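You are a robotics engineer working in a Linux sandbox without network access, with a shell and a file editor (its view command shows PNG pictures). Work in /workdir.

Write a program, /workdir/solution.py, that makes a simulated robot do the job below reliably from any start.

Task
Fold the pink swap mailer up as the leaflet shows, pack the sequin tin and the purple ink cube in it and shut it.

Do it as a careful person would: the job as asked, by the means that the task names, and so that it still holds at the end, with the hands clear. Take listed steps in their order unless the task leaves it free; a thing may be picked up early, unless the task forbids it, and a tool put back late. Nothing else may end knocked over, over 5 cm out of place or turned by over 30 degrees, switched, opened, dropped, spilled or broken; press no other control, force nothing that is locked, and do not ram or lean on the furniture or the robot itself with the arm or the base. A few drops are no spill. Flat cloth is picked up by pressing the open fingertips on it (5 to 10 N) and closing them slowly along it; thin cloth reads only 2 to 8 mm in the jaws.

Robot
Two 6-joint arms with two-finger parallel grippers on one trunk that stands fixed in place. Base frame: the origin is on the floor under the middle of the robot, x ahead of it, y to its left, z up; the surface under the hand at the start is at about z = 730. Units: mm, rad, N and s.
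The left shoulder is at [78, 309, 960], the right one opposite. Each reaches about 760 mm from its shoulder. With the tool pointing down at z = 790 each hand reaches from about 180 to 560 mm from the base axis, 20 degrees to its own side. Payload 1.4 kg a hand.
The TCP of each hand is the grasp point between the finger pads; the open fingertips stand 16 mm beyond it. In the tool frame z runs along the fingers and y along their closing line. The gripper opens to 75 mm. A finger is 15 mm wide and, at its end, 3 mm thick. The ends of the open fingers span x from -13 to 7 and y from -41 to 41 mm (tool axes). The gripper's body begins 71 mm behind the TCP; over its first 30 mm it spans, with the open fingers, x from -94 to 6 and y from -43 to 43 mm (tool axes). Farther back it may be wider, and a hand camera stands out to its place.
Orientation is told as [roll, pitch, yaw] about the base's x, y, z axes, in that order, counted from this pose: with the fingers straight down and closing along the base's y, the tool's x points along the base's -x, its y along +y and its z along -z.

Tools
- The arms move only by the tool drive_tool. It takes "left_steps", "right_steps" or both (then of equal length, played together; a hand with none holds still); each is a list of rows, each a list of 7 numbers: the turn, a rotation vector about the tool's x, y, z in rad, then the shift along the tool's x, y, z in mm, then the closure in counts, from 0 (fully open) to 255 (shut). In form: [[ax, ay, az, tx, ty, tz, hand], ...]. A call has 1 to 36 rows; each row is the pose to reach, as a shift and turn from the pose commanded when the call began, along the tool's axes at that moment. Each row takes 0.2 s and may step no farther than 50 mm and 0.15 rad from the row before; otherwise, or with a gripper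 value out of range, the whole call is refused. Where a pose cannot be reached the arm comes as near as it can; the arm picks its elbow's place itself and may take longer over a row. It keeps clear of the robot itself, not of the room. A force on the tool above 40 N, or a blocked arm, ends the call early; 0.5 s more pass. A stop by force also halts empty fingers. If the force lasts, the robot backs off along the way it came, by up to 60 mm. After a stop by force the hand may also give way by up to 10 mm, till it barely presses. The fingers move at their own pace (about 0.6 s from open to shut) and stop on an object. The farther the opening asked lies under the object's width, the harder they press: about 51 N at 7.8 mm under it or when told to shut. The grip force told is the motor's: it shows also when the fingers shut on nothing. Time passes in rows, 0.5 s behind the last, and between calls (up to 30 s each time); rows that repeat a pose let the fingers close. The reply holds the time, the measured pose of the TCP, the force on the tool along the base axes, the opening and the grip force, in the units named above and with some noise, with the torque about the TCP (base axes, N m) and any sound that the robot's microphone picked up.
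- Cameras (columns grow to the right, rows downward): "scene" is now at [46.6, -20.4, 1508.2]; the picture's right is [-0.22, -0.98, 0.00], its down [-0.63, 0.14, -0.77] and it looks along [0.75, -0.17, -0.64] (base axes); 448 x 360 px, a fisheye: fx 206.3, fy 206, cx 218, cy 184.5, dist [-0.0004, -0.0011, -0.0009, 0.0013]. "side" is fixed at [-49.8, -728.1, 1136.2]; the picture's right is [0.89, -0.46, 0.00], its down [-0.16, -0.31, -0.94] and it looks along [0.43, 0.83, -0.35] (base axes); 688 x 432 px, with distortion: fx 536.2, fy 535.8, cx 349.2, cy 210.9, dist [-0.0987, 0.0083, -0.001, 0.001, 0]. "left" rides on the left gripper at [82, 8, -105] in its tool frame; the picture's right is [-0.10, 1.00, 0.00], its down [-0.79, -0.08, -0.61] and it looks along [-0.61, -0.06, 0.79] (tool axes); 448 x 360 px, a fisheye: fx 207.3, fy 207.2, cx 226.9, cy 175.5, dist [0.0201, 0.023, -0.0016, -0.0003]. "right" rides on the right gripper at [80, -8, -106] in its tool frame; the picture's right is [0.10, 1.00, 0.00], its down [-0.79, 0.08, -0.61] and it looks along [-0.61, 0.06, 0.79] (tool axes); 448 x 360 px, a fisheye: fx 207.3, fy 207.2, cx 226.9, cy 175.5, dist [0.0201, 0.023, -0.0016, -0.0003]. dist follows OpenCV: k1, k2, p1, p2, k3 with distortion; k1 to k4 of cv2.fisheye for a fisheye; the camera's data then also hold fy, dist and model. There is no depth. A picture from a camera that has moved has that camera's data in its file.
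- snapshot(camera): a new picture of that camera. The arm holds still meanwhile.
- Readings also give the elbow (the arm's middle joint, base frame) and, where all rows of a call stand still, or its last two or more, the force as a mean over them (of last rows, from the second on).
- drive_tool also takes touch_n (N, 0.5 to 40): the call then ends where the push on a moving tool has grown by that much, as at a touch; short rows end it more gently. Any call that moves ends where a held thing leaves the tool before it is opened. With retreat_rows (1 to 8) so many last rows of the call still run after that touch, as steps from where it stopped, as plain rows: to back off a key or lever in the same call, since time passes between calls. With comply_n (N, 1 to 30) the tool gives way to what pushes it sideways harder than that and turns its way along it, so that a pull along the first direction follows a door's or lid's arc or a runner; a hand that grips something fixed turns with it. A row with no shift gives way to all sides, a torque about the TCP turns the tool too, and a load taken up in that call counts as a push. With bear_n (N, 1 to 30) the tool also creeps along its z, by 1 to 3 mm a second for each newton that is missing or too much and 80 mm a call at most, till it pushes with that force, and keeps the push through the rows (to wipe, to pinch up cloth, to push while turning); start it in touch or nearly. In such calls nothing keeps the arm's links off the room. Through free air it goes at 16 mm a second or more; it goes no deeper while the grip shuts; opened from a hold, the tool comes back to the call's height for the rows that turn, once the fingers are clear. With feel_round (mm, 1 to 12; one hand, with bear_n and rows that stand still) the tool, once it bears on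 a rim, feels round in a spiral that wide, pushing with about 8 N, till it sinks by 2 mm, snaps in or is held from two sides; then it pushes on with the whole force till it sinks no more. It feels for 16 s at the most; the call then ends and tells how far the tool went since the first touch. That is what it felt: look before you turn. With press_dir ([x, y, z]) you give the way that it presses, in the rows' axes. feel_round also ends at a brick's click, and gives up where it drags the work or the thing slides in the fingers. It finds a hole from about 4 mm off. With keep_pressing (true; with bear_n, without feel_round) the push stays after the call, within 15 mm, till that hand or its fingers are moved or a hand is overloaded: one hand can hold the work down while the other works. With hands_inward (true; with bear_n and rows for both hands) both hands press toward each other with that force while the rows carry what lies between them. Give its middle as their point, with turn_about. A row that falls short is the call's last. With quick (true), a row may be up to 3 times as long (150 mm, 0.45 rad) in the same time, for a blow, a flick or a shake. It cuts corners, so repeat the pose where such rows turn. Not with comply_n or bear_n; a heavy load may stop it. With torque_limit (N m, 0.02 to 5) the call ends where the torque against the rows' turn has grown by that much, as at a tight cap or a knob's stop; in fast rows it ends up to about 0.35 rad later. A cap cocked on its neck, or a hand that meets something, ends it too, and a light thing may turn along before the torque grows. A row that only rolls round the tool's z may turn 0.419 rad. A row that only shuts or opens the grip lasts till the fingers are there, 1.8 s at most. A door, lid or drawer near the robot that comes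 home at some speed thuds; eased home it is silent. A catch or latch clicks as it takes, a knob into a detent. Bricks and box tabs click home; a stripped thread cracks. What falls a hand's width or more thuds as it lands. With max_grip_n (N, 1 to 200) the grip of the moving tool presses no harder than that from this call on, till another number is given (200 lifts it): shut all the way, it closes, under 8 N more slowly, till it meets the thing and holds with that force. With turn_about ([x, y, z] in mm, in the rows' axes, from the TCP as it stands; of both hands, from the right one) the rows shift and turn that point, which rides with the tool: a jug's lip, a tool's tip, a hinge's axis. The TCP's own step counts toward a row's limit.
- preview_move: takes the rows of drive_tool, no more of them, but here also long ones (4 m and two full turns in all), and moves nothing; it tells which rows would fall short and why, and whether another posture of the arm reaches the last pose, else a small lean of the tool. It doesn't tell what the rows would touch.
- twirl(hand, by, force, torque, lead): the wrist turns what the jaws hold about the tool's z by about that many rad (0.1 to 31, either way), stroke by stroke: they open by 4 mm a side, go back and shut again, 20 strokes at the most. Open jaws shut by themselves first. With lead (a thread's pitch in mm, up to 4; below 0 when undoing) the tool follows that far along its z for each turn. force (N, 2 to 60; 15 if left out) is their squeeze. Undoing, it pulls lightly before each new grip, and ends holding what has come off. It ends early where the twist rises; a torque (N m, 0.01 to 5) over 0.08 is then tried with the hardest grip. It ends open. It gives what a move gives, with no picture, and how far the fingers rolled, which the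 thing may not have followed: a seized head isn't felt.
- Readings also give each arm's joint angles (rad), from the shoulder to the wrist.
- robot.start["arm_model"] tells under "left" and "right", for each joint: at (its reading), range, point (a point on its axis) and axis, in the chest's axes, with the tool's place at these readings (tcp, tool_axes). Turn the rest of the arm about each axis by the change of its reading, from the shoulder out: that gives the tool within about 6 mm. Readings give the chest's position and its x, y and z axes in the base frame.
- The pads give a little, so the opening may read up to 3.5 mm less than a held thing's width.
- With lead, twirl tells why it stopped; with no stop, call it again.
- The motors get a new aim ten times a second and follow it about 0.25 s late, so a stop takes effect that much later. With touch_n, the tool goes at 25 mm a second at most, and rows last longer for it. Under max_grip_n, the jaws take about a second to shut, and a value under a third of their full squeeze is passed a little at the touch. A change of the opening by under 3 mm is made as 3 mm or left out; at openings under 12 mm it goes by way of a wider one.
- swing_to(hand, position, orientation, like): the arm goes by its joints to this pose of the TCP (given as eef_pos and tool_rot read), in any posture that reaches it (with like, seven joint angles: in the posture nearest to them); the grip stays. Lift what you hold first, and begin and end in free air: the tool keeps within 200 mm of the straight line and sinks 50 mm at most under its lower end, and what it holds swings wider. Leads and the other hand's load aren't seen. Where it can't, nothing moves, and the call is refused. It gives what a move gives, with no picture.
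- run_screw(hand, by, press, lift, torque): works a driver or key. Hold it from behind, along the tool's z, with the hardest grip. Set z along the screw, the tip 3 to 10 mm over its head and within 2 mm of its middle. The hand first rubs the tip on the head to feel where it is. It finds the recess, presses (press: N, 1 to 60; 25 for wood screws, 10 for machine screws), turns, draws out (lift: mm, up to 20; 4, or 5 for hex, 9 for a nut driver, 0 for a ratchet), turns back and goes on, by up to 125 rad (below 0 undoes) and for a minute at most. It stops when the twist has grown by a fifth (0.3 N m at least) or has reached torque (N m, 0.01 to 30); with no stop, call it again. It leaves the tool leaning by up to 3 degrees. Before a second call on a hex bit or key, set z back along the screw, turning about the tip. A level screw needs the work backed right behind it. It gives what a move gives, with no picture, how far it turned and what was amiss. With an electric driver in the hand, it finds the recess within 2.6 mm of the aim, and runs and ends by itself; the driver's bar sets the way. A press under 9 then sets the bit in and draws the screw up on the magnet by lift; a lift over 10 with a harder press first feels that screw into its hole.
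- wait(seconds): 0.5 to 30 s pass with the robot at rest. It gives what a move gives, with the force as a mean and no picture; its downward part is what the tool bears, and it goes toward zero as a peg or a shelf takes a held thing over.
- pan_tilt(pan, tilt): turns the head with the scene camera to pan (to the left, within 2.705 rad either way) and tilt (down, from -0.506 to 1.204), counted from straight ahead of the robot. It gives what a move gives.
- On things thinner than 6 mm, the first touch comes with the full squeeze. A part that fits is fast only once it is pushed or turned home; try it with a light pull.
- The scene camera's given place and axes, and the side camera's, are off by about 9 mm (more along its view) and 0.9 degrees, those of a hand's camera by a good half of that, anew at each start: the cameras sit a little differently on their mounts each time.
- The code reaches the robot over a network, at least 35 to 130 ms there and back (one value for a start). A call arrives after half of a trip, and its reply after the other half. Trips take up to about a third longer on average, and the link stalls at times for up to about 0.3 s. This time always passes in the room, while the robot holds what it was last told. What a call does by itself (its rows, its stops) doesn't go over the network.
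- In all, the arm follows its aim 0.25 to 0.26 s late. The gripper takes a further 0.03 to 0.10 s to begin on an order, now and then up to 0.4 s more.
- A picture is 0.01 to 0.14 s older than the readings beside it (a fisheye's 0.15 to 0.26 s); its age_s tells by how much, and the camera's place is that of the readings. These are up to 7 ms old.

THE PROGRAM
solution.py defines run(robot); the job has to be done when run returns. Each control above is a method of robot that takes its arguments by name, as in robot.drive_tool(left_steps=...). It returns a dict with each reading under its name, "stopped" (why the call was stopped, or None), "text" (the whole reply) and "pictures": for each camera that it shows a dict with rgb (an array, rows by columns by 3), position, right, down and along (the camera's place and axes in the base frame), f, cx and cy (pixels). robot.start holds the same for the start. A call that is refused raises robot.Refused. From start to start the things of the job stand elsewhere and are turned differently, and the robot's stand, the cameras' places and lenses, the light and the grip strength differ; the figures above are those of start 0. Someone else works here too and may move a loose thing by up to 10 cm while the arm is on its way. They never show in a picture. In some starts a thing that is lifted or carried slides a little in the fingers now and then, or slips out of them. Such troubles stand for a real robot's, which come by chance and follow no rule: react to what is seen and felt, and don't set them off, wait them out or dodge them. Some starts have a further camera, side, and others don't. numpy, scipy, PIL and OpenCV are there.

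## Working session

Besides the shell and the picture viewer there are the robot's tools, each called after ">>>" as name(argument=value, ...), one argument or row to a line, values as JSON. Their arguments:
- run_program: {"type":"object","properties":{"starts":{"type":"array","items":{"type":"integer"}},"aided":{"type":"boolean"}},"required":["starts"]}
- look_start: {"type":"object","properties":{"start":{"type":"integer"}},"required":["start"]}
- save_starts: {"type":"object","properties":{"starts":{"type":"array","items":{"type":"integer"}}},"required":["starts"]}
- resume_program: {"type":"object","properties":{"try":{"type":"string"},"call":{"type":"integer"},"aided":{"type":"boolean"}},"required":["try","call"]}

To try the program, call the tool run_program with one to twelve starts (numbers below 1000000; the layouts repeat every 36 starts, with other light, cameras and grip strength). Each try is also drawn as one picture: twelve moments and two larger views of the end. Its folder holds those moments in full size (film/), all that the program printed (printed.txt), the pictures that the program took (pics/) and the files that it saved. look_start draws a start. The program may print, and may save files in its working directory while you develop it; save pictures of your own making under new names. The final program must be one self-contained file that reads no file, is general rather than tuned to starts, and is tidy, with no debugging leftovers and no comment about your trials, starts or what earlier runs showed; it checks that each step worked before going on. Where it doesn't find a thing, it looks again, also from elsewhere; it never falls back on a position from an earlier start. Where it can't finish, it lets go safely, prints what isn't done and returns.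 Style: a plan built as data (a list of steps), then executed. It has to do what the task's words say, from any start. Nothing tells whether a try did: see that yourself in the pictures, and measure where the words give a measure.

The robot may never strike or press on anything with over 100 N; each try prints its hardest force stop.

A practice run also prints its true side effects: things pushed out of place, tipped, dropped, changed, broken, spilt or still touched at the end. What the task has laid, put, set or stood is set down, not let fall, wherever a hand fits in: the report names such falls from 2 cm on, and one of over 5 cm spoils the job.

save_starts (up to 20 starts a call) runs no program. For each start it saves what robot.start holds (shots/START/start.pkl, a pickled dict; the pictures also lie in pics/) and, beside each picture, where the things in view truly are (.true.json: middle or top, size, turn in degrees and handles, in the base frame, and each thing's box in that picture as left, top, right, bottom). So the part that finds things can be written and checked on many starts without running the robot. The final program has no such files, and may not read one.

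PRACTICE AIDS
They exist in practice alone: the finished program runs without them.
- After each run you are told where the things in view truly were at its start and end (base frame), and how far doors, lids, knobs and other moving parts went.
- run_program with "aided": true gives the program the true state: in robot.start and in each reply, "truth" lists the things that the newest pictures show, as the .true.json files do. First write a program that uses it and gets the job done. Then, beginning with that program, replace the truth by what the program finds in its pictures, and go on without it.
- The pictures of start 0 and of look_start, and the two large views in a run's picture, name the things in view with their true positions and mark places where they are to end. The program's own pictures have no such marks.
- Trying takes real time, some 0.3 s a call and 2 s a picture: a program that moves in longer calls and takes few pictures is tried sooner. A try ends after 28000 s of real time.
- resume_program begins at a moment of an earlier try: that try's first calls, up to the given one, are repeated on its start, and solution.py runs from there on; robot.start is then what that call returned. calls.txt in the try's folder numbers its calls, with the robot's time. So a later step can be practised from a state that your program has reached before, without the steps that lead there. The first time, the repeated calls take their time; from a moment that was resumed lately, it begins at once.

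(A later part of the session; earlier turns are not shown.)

View /workdir/dev/sheet.jpg

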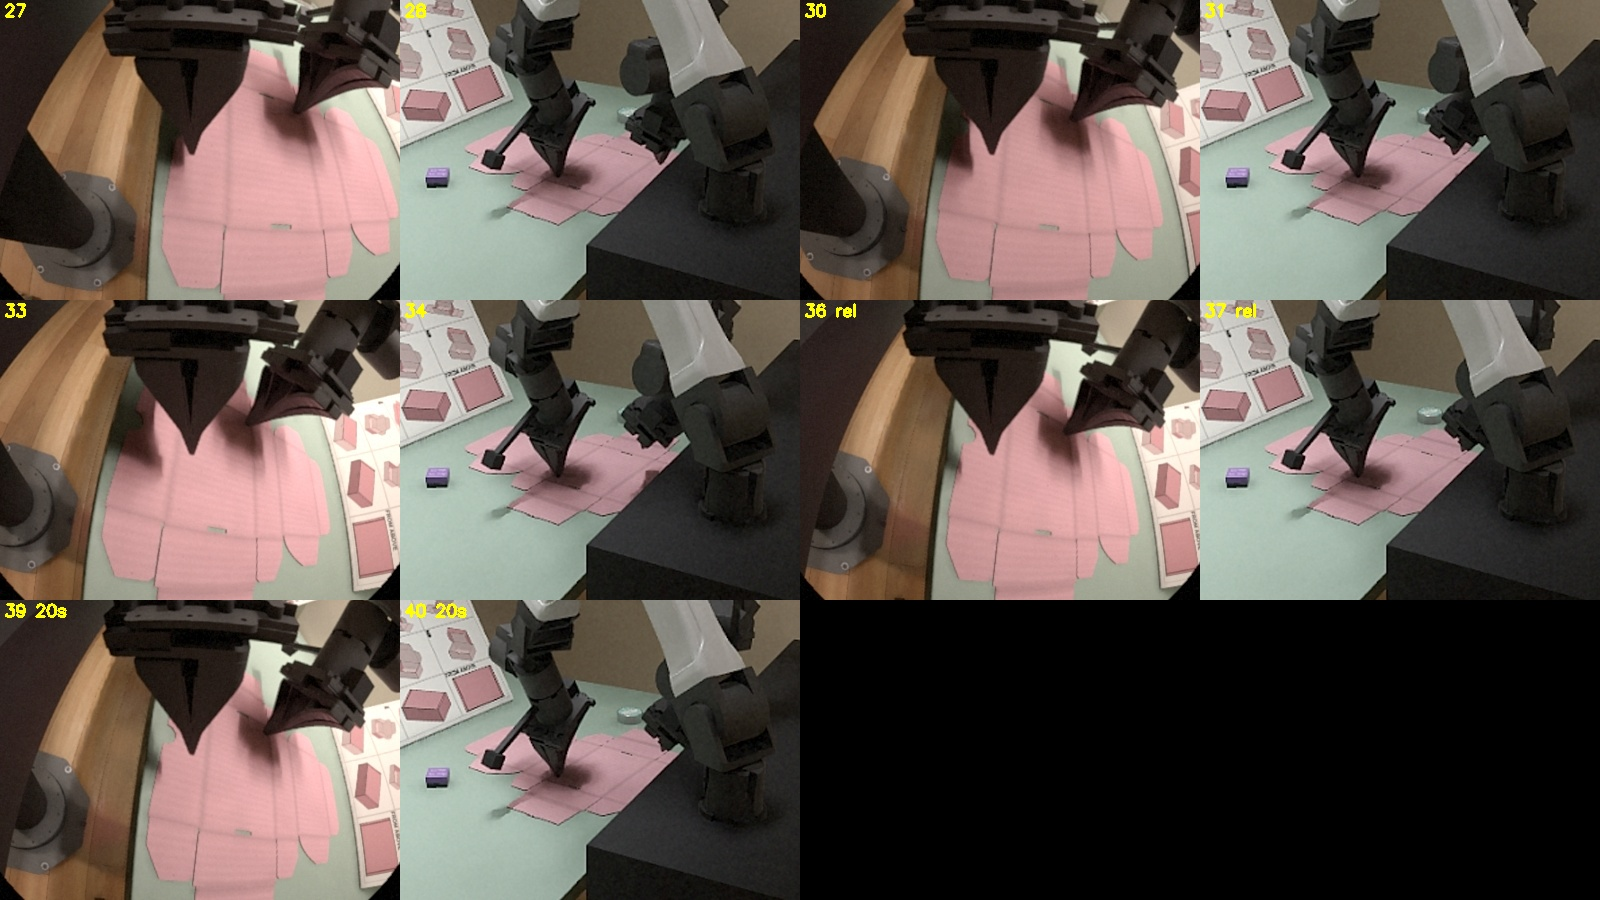

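```bash
cd /workdir && ls dev runs && cat solution.py
```

```text
dev:
__pycache__
cal.pkl
cal1.py
cal2.py
cal3.py
dry.py
exp.py
fing.py
kin.py
sheet.jpg
stiff.txt
tmpl.py
util.py
v1.py

runs:
003_start0
004_start0
004_start2
004_start8
005_start2
005_start8
006_start0
007_start8
008_start8
009_start8
010_start8
011_start8
012_start8
013_start8
import sys; sys.path.insert(0,'/workdir/dev')
from exp import *
def run(robot):
    R=Rig(robot,8,('007_start8','held'))
    R.move(left=[R.b([-30,0,20],20,25),R.b([-60,42,20],0,30)],gl=255)
    R.move(left=[R.b([-60,42,4],0,30),R.b([-60,42,4],0,30,f=(0,0,-12))],v=50)
    tp=(1.25,-2.3,16)
    P=lambda y,z,f=(0,0,0),t=4:R.b([30,y,z],90,t,90,tp=tp,f=f)
    def A(a,r,N=0,t=4,T=0):
        c,s=np.cos(np.radians(a)),np.sin(np.radians(a)); return P(-51-r*c,r*s+.3,(0,N*c+T*s,-N*s+T*c),t)
    R.move(right=[P(-103,60)],gr=255)
    R.move(right=[P(-103,15)])
    R.ck('front')
    R.move(right=[P(-103,0),P(-103,0,(0,0,-2.5)),P(-99,0,(0,3,-2.5)),P(-99,0,(0,3,-1.5))],v=30,log=True)
    R.move(right=[A(a,48,3,4+a/3) for a in (0,10,20,30)],v=15,log=True)
    R.snap('right','side')
    R.move(right=[A(a,48,3,4+a/3) for a in (40,50,60)],v=15,log=True)
    R.snap('right','side')
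    R.move(right=[A(a,48,2,4+a/3) for a in (70,80,90)],v=15,log=True)
    R.snap('right','side')
    R.move(right=[P(-110,50,t=30)])
    R.snap('right','side',label='rel')
    robot.wait(seconds=20);R.n+=1
    R.snap('right','side',label='20s')
```

```bash
cd /workdir && cat dev/exp.py dev/kin.py dev/util.py dev/dry.py
```

```text
"""quick rig for physics experiments on start 8 / 2 (aided, stored calibration)"""
import pickle,os,time
from util import *
from kin import *
from cal3 import gen
from fing import fitfing
from tmpl import delta
H=('left','right')
def lerp(A,B,t): return pose(A[:3,3]+(B[:3,3]-A[:3,3])*t,Rot.from_rotvec(rotvec(B[:3,:3]@A[:3,:3].T)*t).as_matrix()@A[:3,:3])
def at(p,R,tp=(1.25,0,16)): return pose(np.array(p,float)-R@np.array(tp),R)
def short(n): return ''.join(w[0] for w in n[17:].split()).upper()
KP=np.array([80,80,80,10,10,10.])*1000
class W(np.ndarray):
    f=np.zeros(3); tp=np.array([1.25,0,16])
class Rig:
    def __init__(s,robot,st,resume=None):
        s.robot=robot; s0=pickle.load(open(f'/workdir/shots/{st}/start.pkl','rb')); cal=pickle.load(open('/workdir/dev/cal.pkl','rb'))
        s.K={h:chain(s0,h) for h in H}; s.x={h:cal[st,h][0] for h in H}; s.M={};s.D={}
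        for h in H:
            M=cal[st,h][1]; s.M[h]=delta(M,fitfing(s0['pictures'][h],M,74.9)[0]); s.D[h]=M@inv(s.M[h])
        s.cmd={h:pose(s0[h+'_eef_pos'],rpy(s0[h+'_tool_rot'])) for h in H}; s.g={h:0 for h in H}; s.q={h:s.K[h].at for h in H}
        s.f={h:np.zeros(3) for h in H}; s.qc=dict(s.q); s.r=s0; s.n=0; s.B=boxT(truth(st)['pink swap mailer']); s.shots=[]; s.ang={}
        if resume:
            s.cmd,s.g,s.q,s.r,s.n,s.B,*f=pickle.load(open(f'/workdir/runs/{resume[0]}/ck_{resume[1]}.pkl','rb'))
            if f: s.f=f[0]
    def ck(s,name):
        pickle.dump((s.cmd,s.g,s.q,s.r,s.n,s.B,s.f),open(f'ck_{name}.pkl','wb')); print('CK',name,s.n)
    def true(s,h,q): return gen(s.K[h],q,s.x[h],np.zeros(6))[0]@s.D[h]
    def now(s,h): return s.true(h,np.array(s.r[h+'_joint angles'])[JOINTS])
    def aim(s,h): return s.true(h,s.q[h])
    def ik(s,h,T,q):
        for _ in range(5):
            q,e=s.K[h].ik(T@inv(s.true(h,q))@s.K[h].fk(q),q)
        if e>.5: raise RuntimeError(f'no ik {h} {T[:3,3]} {q} {e}')
        return q
    def move(s,v=120,w=.6,hold=0,gl=None,gr=None,left=None,right=None,log=False,**kw):
        WP={h:([s.aim(h)]+([p] if isinstance(p,np.ndarray) else list(p))) for h,p in zip(H,(left,right)) if p is not None}
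        for h,g in zip(H,(gl,gr)):
            if g is not None:
                s.g[h]=g
                if h not in WP: WP[h]=[s.aim(h)]*max([2]+[len(x) for x in WP.values()])
        rows={h:[] for h in WP}
        for i in range(len(next(iter(WP.values())))-1):
            n=max(int(max(np.linalg.norm(P[i][:3,3]-P[i+1][:3,3])/v,np.linalg.norm(rotvec(P[i][:3,:3].T@P[i+1][:3,:3]))/w)/.2)+1 for P in WP.values())
            n=max([n]+[int(np.linalg.norm(getattr(P[i+1],'f',np.zeros(3))-s.f[h])/2.5)+1 for h,P in WP.items() if P[0] is not P[1]])
            for h,P in WP.items():
                for k in range(1,n+1):
                    s.q[h]=s.ik(h,lerp(P[i],P[i+1],k/n),s.q[h])
                    f1=getattr(P[i+1],'f',np.zeros(3)) if not (len(P)>1 and P[0] is P[1]) else s.f[h]
                    s.f[h]=s.f[h]+(f1-s.f[h])/(n-k+1)
                    F,PP,A=s.K[h].frames(s.q[h]); c=F[:3,3]+F[:3,:3]@getattr(P[i+1],'tp',[1.25,0,16])
                    s.qc[h]=s.q[h]+np.cross(A,c-PP)@s.f[h]/KP
                    rows[h].append(s.K[h].fk(s.qc[h]))
        for h in WP: rows[h]+=rows[h][-1:]*hold
        for i in range(0,len(rows[h]),36):
            a={}
            for h in WP:
                a[h+'_steps']=[[*rotvec((D:=inv(s.cmd[h])@T)[:3,:3]),*D[:3,3],s.g[h]] for T in rows[h][i:i+36]]; s.cmd[h]=rows[h][i:i+36][-1]
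            s.r=s.robot.drive_tool(**a,**kw); s.n+=1
            ex={k:v for k,v in s.r.items() if 'sound' in k or 'heard' in k}
            if ex: print('SOUND',ex)
            if s.r['stopped']:
                print('STOP',s.r['stopped'])
                for h in H: s.cmd[h]=pose(s.r[h+'_eef_pos'],rpy(s.r[h+'_tool_rot'])); s.q[h]=np.array(s.r[h+'_joint angles'])[JOINTS]; s.f[h]=np.zeros(3)
                break
        if log:
            for h in WP: s.rep(h)
    def rep(s,h):
        q=np.array(s.r[h+'_joint angles'])[JOINTS]; F,P,A=s.K[h].frames(q)
        open('/workdir/dev/stiff.txt','a').write(' '.join(map(str,np.r_[q-s.qc[h],np.cross(A,F[:3,3]-P)@s.r[h+'_force']/1000+A@s.r[h+'_wrist_torque']]))+'\n')
        Bi=inv(s.B); tp=[1.25,0,16,1]; A,N=Bi@s.aim(h),Bi@s.now(h)
        print(' ',h[0],'aim',(A@tp)[:3].round(1),'dev',((N-A)@tp)[:3].round(1),np.degrees(rotvec(N[:3,:3]@A[:3,:3].T)).round(1),'F',(Bi[:3,:3]@s.r[h+'_force']).round(1),'gap',s.r[h+'_finger_gap'])
    def snap(s,*cams,label=''):
        A={};m=None
        for c in cams:
            r=s.robot.snapshot(camera=c); s.n+=1; p=r['pictures'][c]
            for t in r.get('truth',[]):
                if 'now' in t and 'mailer' in t['name']: A[short(t['name'])]=int(t['now'])
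                if t['name']=='pink swap mailer': m=t; s.B=boxT(t)
            im=p['rgb']
            if c in H: im=im[::-1,::-1][60:,24:424]
            else:
                u,v=proj(p,s.B[:3,3]+[0,0,40]); k=1.35 if c=='side' else 2.6
                im=cv2.warpAffine(im,np.array([[k,0,200-k*u],[0,k,150-k*v]]),(400,300),flags=cv2.INTER_CUBIC)
            im=np.ascontiguousarray((255*(im/255.)**.75).astype(np.uint8)); cv2.putText(im,f'{s.n} {label}',(4,16),0,.55,(255,255,0),2); s.shots.append(im)
        s.ang.update(A)
        print(s.n,label,m and (m['centre'],m['yaw'],m['tilt']),' '.join(f'{k}={v}' for k,v in sorted(A.items()) if v))
        save('/workdir/dev/sheet.jpg',grid(s.shots[-16:],4 if len(s.shots)>9 else 3))
    def b(s,p,az,tilt,roll=0,side=0,tp=(1.25,0,16),f=(0,0,0)):
        "pose in box frame"
        T=(s.B@at(p,orient(az,tilt,roll,side),tp)).view(W); T.f=s.B[:3,:3]@f; T.tp=np.array(tp); return T
import numpy as np
from scipy.spatial.transform import Rotation as Rot
R0=np.diag([-1.,1,-1])
JOINTS=[0,1,3,4,5,6]
def pose(p,R):
    T=np.eye(4); T[:3,:3]=R; T[:3,3]=p; return T
def rpy(a): return Rot.from_euler('xyz',a).as_matrix()@R0
def inv(T): return pose(-T[:3,:3].T@T[:3,3],T[:3,:3].T)
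def turn(axis,a):
    x,y,z=axis; K=np.array([[0,-z,y],[z,0,-x],[-y,x,0]])
    return np.eye(3)+np.sin(a)*K+(1-np.cos(a))*K@K
def rotvec(R): return Rot.from_matrix(R).as_rotvec()
class Chain:
    def __init__(s,m,chest):
        s.at=np.array(m['at'])[JOINTS]; s.range=np.array(m['range'])[JOINTS]
        s.point=np.array(m['point'])[JOINTS]@chest[:3,:3].T+chest[:3,3]
        s.axis=np.array(m['axis'])[JOINTS]@chest[:3,:3].T; s.axis/=np.linalg.norm(s.axis,axis=1)[:,None]
        s.tool=chest@pose(m['tcp'],Rot.from_matrix(np.array(m['tool_axes']).T).as_matrix())
    def frames(s,q):
        R=np.eye(3); p=np.zeros(3); P=[];A=[]
        for c,a,d in zip(s.point,s.axis,q-s.at):
            P.append(R@c+p); A.append(R@a); R=R@turn(a,d); p=P[-1]-R@c
        return pose(p,R)@s.tool,np.array(P),np.array(A)
    def fk(s,q): return s.frames(q)[0]
    def ik(s,T,q,n=30):
        q=np.array(q,float)
        for _ in range(n):
            F,P,A=s.frames(q)
            e=np.r_[T[:3,3]-F[:3,3],200*rotvec(T[:3,:3]@F[:3,:3].T)]
            if np.linalg.norm(e)<0.02: break
            J=np.vstack([np.cross(A,F[:3,3]-P).T,200*A.T])
            d=np.linalg.solve(J.T@J+9*np.eye(6),J.T@e); d*=min(1,0.5/abs(d).max())
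            q=np.clip(q+d,s.range[:,0],s.range[:,1])
        return q,np.linalg.norm(e)
def chain(start,h):
    return Chain(start['arm_model'][h],pose(start['chest position'],np.array(start['chest axes']).T))
def orient(az,tilt,roll=0,side=0):
    "fingers lean out by tilt toward azimuth az, hand rolled about its own z"
    return Rot.from_euler('ZYX',[az,-tilt,side],degrees=True).as_matrix()@turn([0,0,1],np.radians(roll))@R0
import numpy as np, cv2, json, glob, pickle
from scipy.spatial.transform import Rotation as Rot
np.set_printoptions(precision=2,suppress=True,linewidth=200)
def loadpic(path):
    c=json.load(open(path.replace('.png','.json')))
    c={k:(np.array(v) if isinstance(v,list) else v) for k,v in c.items()}
    c['rgb']=cv2.imread(path)[:,:,::-1].copy()
    return c
def camT(c):
    T=np.eye(4); M=np.array([c['right'],c['down'],c['along']]).T
    u,_,v=np.linalg.svd(M); T[:3,:3]=u@v; T[:3,3]=c['position']; return T
def projc(c,P):
    P=np.asarray(P,float); x,y,z=P[...,0],P[...,1],P[...,2]; k=c['dist']
    if c['model']=='fisheye':
        r=np.hypot(x,y)+1e-9; t=np.arctan2(r,z); t2=t*t
        d=t*(1+t2*(k[0]+t2*(k[1]+t2*(k[2]+t2*k[3]))))/r
        u,v=x*d,y*d
    else:
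        a,b=x/z,y/z; r2=a*a+b*b; d=1+r2*(k[0]+r2*(k[1]+r2*k[4]))
        u=a*d+2*k[2]*a*b+k[3]*(r2+2*a*a); v=b*d+k[2]*(r2+2*b*b)+2*k[3]*a*b
    return np.stack([c['f']*u+c['cx'],c['fy']*v+c['cy']],-1)
def proj(c,P,T=None):
    T=camT(c) if T is None else T
    return projc(c,(np.asarray(P,float)-T[:3,3])@T[:3,:3])
def rayc(c,uv):
    uv=np.asarray(uv,float).reshape(-1,2); K=np.array([[c['f'],0,c['cx']],[0,c['fy'],c['cy']],[0,0,1]])
    if c['model']=='fisheye':
        a=(uv-[c['cx'],c['cy']])/[c['f'],c['fy']]; d=np.linalg.norm(a,axis=1)+1e-12; t=d.copy(); k=c['dist']
        for _ in range(20): t2=t*t; t=d/(1+t2*(k[0]+t2*(k[1]+t2*(k[2]+t2*k[3]))))
        return np.c_[a/d[:,None]*np.sin(t)[:,None],np.cos(t)]
    a=cv2.undistortPoints(uv[:,None],K,c['dist'])[:,0]; a=np.c_[a,np.ones(len(a))]
    return a/np.linalg.norm(a,axis=1)[:,None]
def onplane(c,uv,z,T=None):
    T=camT(c) if T is None else T
    d=rayc(c,uv)@T[:3,:3].T
    return T[:3,3]+d*((z-T[2,3])/d[:,2])[:,None]
def truth(s):
    T={}
    for f in glob.glob(f'/workdir/shots/{s}/pics/*.true.json'):
        for t in json.load(open(f))['things']: T[t['name']]=t
    return T
def boxT(m):
    T=np.eye(4); T[:3,:3]=Rot.from_euler('z',m['yaw'],degrees=True).as_matrix(); T[:3,3]=m['centre']; T[2,3]=730; return T
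def rect(c,B,xr,yr,s,z=0,T=None):
    X,Y=np.meshgrid(np.arange(xr[0],xr[1],1/s),np.arange(yr[1],yr[0],-1/s))
    P=np.stack([X,Y,0*X+z],-1)@B[:3,:3].T+B[:3,3]
    uv=proj(c,P,T).astype(np.float32)
    return cv2.remap(c['rgb'],uv[...,0],uv[...,1],cv2.INTER_CUBIC)
def save(n,im): cv2.imwrite(n,np.ascontiguousarray(im[:,:,::-1]) if im.ndim==3 else im)
def grid(ims,n):
    ims=list(ims)
    h=max(i.shape[0] for i in ims); w=max(i.shape[1] for i in ims)
    ims=[np.pad(i,((0,h-i.shape[0]),(0,w-i.shape[1]),(0,0))) for i in ims]
    while len(ims)%n: ims.append(0*ims[0])
    return np.vstack([np.hstack(ims[i:i+n]) for i in range(0,len(ims),n)])
import sys,os,runpy,io,contextlib; sys.path.insert(0,'/workdir/dev'); os.chdir('/tmp')
import exp,numpy as np
class Mock:
    def drive_tool(s,**k):
        for h in exp.H:
            if h+'_steps' in k:
                r=np.vstack([np.zeros(7),k[h+'_steps']]); d=np.diff(r,axis=0)
                assert np.linalg.norm(d[:,3:6],axis=1).max()<50 and np.linalg.norm(d[:,:3],axis=1).max()<.15,d
        return s.rig.r
    def wait(s,**k): return s.rig.r
    def pan_tilt(s,**k): return s.rig.r
init=exp.Rig.__init__
def ini(s,robot,*a,**k): init(s,robot,*a,**k); robot.rig=s; s.r['stopped']=None
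exp.Rig.__init__=ini; exp.Rig.snap=lambda s,*a,**k:None; exp.Rig.rep=lambda s,h:None
with contextlib.redirect_stdout(io.StringIO()): runpy.run_path('/workdir/solution.py')['run'](Mock())
print('dry ok')
```

```bash
cd /workdir && cat dev/tmpl.py dev/cal3.py dev/fing.py
```

```text
from util import *
from scipy.optimize import least_squares
from scipy.ndimage import map_coordinates
HALF=[(0,-88),(4.5,-89),(8,-91.4),(10.3,-95),(11,-98.7),(78.5,-98.7),(78.6,-97.5),(100,-96),(124.4,-82),(124.4,-57),(121,-53),(122,-52.3),(128.5,-52.3),(128.8,-49),(133.7,-48.7),(179,-45.8),(179,-11),(181.5,-8),(181.5,0),(181.5,8),(179,11),(179,45.8),(133.7,48.7),(128.8,49),(128.5,52.3),(122,52.3),(121,53),(124.4,57),(124.4,82),(100,96),(78.6,97.5),(73,101),(85.3,106),(93,113.1),(99.6,121.7),(105.3,130.8),(111.6,143),(111.6,180),(73,193.5),(72,198.3),(67.8,198.5),(67.8,218),(65.2,227.9),(60.5,234.3),(54.5,238.3),(46,240.4),(0,240.4)]
def outline(H=HALF):
    H=np.array(H,float); return np.vstack([H,(H*[-1,1])[::-1][1:-1]])
def samples(O,step=4):
    P=[];N=[]
    for a,b in zip(O,np.roll(O,-1,0)):
        L=np.linalg.norm(b-a); n=int(L/step)
        if L<10: continue
        for i in range(n): P.append(a+(b-a)*(i+.5)/n); N.append([(b-a)[1]/L,-(b-a)[0]/L])
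    P=np.array(P);N=np.array(N)
    return np.c_[P,np.ones(len(P))*1.0],np.c_[N,np.zeros(len(P))]
def pink(rgb):
    f=cv2.GaussianBlur(rgb.astype(np.float32),(0,0),0.7)
    return (f[...,0]-f[...,1])/(f[...,0]+f[...,1]+20), f.mean(2)
def delta(T,x):
    T=T.copy(); T[:3,:3]=Rot.from_rotvec(x[:3]).as_matrix()@T[:3,:3]; T[:3,3]+=x[3:6]; return T
def fit(c,B,T=None,O=None):
    T=camT(c) if T is None else T
    P,N=samples(outline() if O is None else O); P=P@B[:3,:3].T+B[:3,3]; N=N@B[:3,:3].T
    pk,v=pink(c['rgb'])
    for w in (30,25,20,15,10,6,4,3,3):
        uv=proj(c,P,T); t=proj(c,P+np.cross([0,0,1],N),T)-uv; n=np.c_[t[:,1],-t[:,0]]; n/=np.linalg.norm(n,axis=1)[:,None]
        n*=np.sign(((proj(c,P+N,T)-uv)*n).sum(1))[:,None]
        s=np.arange(-w-2,w+2.01,0.25); q=uv[:,None]+s[None,:,None]*n[:,None]
        a=map_coordinates(pk,[q[...,1],q[...,0]],order=1); b=map_coordinates(v,[q[...,1],q[...,0]],order=1)
        g=a[:,4:-12]-a[:,12:-4]; g[(b[:,:-16]<70)|(b[:,16:]<70)|(a[:,16:]>0)|(a[:,:-16]<0.02)]=0
        k=g.argmax(1); ok=g.max(1)>0.04
        m=(uv+s[8:-8][k][:,None]*n)[ok]
        r=least_squares(lambda x:((proj(c,P[ok],delta(T,x))-m)*n[ok]).sum(1),np.zeros(6),x_scale=[.01]*3+[3]*3,loss='cauchy',f_scale=max(.5,w/6))
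        T=delta(T,r.x)
    fit.last=(P[ok],m,n[ok],r.fun)
    return T,ok.mean(),np.median(abs(r.fun))
if __name__=='__main__':
    ims=[]
    for s in range(36):
      B=boxT(truth(s)['pink swap mailer'])
      for h in ('left','right'):
        c=loadpic(f'../shots/{s}/pics/000_{h}.png')
        if np.linalg.norm(c['position'][:2]-B[:2,3])>260: continue
        T,f,e=fit(c,B); T0=camT(c)
        d=pickle.load(open(f'../shots/{s}/start.pkl','rb'))
        tcp=np.r_[d[h+'_eef_pos'],1]
        print(s,h,round(f,2),round(e,2),np.degrees(Rot.from_matrix(T[:3,:3]@T0[:3,:3].T).as_rotvec()),T[:3,3]-T0[:3,3],(T@np.linalg.inv(T0)@tcp-tcp)[:3])
        if f>0.6 and e<0.5:
            im=rect(c,B,(-200,200),(-115,255),3,1,T).astype(np.float32)
            im*=np.array([230,160,170])/np.median(im[600:900,400:800].reshape(-1,3),0)
            ims+= [im,im[:,::-1]]
    im=np.clip(np.median(ims,0),0,255).astype(np.uint8)
    np.save('/tmp/tm.npy',im)
    im=np.ascontiguousarray(im)
    O=outline(); O=O[O[:,0]>=0]
    cv2.polylines(im,[np.int32(np.c_[(O[:,0]+200)*3-.5,(255-O[:,1])*3]*16)],False,(0,0,255),1,cv2.LINE_AA,4)
    for x in range(-200,1,10):
        for y in range(-110,255,10): cv2.circle(im,((x+200)*3,(255-y)*3),2 if x%50==0 and y%50==0 else 0,(0,0,0),-1)
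    save('/tmp/a.png',im)
from tmpl import *
from kin import *
out=pickle.load(open('/tmp/cal1.pkl','rb'))
QM=np.array([0,.7,1.4,.7,1.57,0])
def gen(K,q,x,sg):
    R=np.eye(3);p=np.zeros(3);J=np.zeros((6,len(x)));cols=[]
    for j in range(6):
        c=K.point[j];a=K.axis[j];u=q[j]-QM[j]
        P=R@(c+x[9*j+3:9*j+6])+p
        R1=R@Rot.from_rotvec(x[9*j:9*j+3]).as_matrix()
        f=np.array([u,u*u/2,sg[j]])
        cols.append((P,R,R1@a,f))
        R=R1@turn(a,q[j]-K.at[j]+x[9*j+6:9*j+9]@f); p=P-R@c
    F=pose(p,R)@K.tool; Rt=F[:3,:3]
    F=F@pose(x[57:60],Rot.from_rotvec(x[54:57]).as_matrix())
    for j,(P,R,a,f) in enumerate(cols):
        d=F[:3,3]-P
        J[:3,9*j:9*j+3]=R; J[3:,9*j:9*j+3]=np.cross(R.T,d).T; J[3:,9*j+3:9*j+6]=R
        J[:,9*j+6:9*j+9]=np.outer(np.r_[a,np.cross(a,d)],f)
    J[:3,54:57]=Rt;J[3:,57:60]=Rt
    return F,J
def prior(K,rot=.7,tr=3,gain=.015,quad=.01,lash=.001,base=8,tool=5):
    C=np.zeros((60,60))
    for j in range(6):
        C[9*j:9*j+3,9*j:9*j+3]=np.radians(rot)**2*np.eye(3)+np.radians([1.5,2,2,4,4,5][j])**2*np.outer(K.axis[j],K.axis[j])
        C[9*j+3:9*j+9,9*j+3:9*j+9]=np.diag(np.r_[[base if j==0 else tr]*3,gain,quad,lash]**2)
    C[54:,54:]=np.diag(np.r_[[.01]*3,[tool]*3]**2)
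    return C
def meas(key):
    K,M,x0,D,Q,E,cam=out[key]; Z=[]
    for (i,q,Tm),(PP,mm,nn,e) in zip(D,E):
        F=Tm@inv(M); ok=abs(e)<1.2
        f=lambda d:((proj(cam,PP,delta(F,d)@M)-mm)*nn).sum(1)[ok]
        A=np.array([(f(d)-f(0*d))/1e-4 for d in np.eye(6)*1e-4]).T
        Z.append((q,np.sign(q-Q[i-1]) if i else 0*q,F,np.linalg.inv(A.T@A)))
    return K,M,Z
def solve(K,Z,C,n=(1.5,.3,.001)):
    x=np.zeros(60)
    for it in range(4):
        A=[];b=[];ld=0
        for q,sg,Fm,S in Z:
            F,J=gen(K,q,x,sg); e=np.r_[rotvec(Fm[:3,:3]@F[:3,:3].T),Fm[:3,3]-F[:3,3]]
            L=np.linalg.inv(np.linalg.cholesky(S*n[0]**2+np.diag([n[2]]*3+[n[1]]*3)**2)); ld-=2*np.log(np.diag(L)).sum()
            A.append(L@J);b.append(L@(e+J@x))
        A=np.vstack(A);b=np.concatenate(b); G=A@C@A.T+np.eye(len(b))
        x=C@A.T@np.linalg.solve(G,b)
    return x,b@np.linalg.solve(G,b)+np.linalg.slogdet(G)[1]+ld
if __name__=='__main__':
    MS={k:meas(k) for k in out}
    hp=dict(rot=.7,tr=3,gain=.015,quad=.01,lash=.001,base=8,tool=5); n=[1.5,.3,.001]
    def ev(hp,n): return sum(solve(K,Z,prior(K,**hp),n)[1] for K,M,Z in MS.values())
    best=ev(hp,n);print(best)
    for it in range(3):
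        for k in list(hp)+[0,1,2]:
            for f in (.55,1.6):
                h2=dict(hp);n2=list(n)
                if k in hp:h2[k]*=f
                else:n2[k]*=f
                e=ev(h2,n2)
                if e<best: best,hp,n=e,h2,n2;break
        print(best,hp,n)
    cal={}
    for key,(K,M,Z) in MS.items():
        for m in (3,6,10,20,30):
            x,_=solve(K,Z[:m],prior(K,**hp),n)
            e=np.array([Fm[:3,3]-gen(K,q,x,sg)[0][:3,3] for q,sg,Fm,S in Z[20:]]);print(key,m,np.sqrt((e**2).mean(0)))
        cal[key]=(x,M)
        print(np.round(x[:54].reshape(6,9)*np.r_[[57.3]*3,1,1,1,[57.3]*3],1),x[54:])
    pickle.dump(cal,open('cal.pkl','wb'))
from tmpl import *
from kin import *
def finger_pts(gap,prof):
    g=gap/2; P=[];N=[]
    xf,xb,t0,t1,t2,zt=prof
    for s in (1,-1):
        for z in np.linspace(13,-9,8): P.append([xf,s*(g+t0+(16-z)/28*(t1-t0)),z]);N.append([0,s,0.17])
        for z in np.linspace(-18,-44,8): P.append([xf,s*(g+t1+(-12-z)/40*(t2-t1)),z]);N.append([0,s,0.4])
        for z in np.linspace(13,2,8): P.append([xb-(16-z)*.95,s*g,z]);N.append([0,-s,0])
        for y in (.8,1.,1.2,1.4): P.append([xf,s*(g+y),zt]);N.append([0,0,1])
    return np.array(P),np.array(N)
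def fitfing(c,M,gap,prof=(6.5,-4,2.5,7.7,24.6,16)):
    P,N=finger_pts(gap,prof); v=cv2.GaussianBlur(c['rgb'].astype(np.float32).mean(2),(0,0),.5); x=np.zeros(6)
    tip=N[:,2]==1
    for it,w in enumerate((9,5,10,3,3)):
        T=delta(M,x)
        uv=proj(c,P,T); tg=np.where((N[:,2]==0)[:,None],[.95,0,1],np.cross([1,0,0],N)); t=proj(c,P+tg*.1,T)-uv; n=np.c_[t[:,1],-t[:,0]]; n/=np.linalg.norm(n,axis=1)[:,None]
        n*=np.sign(((proj(c,P+N*.1,T)-uv)*n).sum(1))[:,None]
        s=np.arange(-w-2,w+2.01,0.25); q=uv[:,None]+s[None,:,None]*n[:,None]
        a=map_coordinates(v,[q[...,1],q[...,0]],order=1)
        g=a[:,12:-4]-a[:,4:-12]; g[a[:,:-16]>90]=0
        k=g.argmax(1); ok=(g.max(1)>15)&(~tip|(it>1))
        wt=np.clip(g-.6*g.max(1)[:,None],0,None)*(abs(np.arange(g.shape[1])-k[:,None])<8)+1e-9
        m=uv+((wt*s[8:-8]).sum(1)/wt.sum(1))[:,None]*n
        r=least_squares(lambda x:np.r_[((proj(c,P,delta(M,x))-m)*n).sum(1)[ok],x/[.002,.002,.002,8,8,8]],x,x_scale=[.01]*3+[3]*3,loss='soft_l1',f_scale=.5)
        x=r.x
    e=((proj(c,P,delta(M,x))-m)*n).sum(1); e[~ok]=np.nan
    return x,e
if __name__=='__main__':
    X=[];E=[]
    for s in range(36):
        d=pickle.load(open(f'../shots/{s}/start.pkl','rb'))
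        for h in ('left','right'):
            c=d['pictures'][h]; M=inv(pose(d[h+'_eef_pos'],rpy(d[h+'_tool_rot'])))@camT(c)
            x,e=fitfing(c,M,d[h+'_finger_gap']); X.append(x);E.append(e)
            if s in (2,8): print(s,h,x[:3]*57.3,x[3:],np.nanstd(e))
    X=np.array(X);X[:,:3]*=57.3
    print(X[::2].mean(0),X[1::2].mean(0),X.std(0)); print(np.nanmedian(E,0).reshape(2,-1)); print(np.sort(np.nanstd(E,1))[::6])
```

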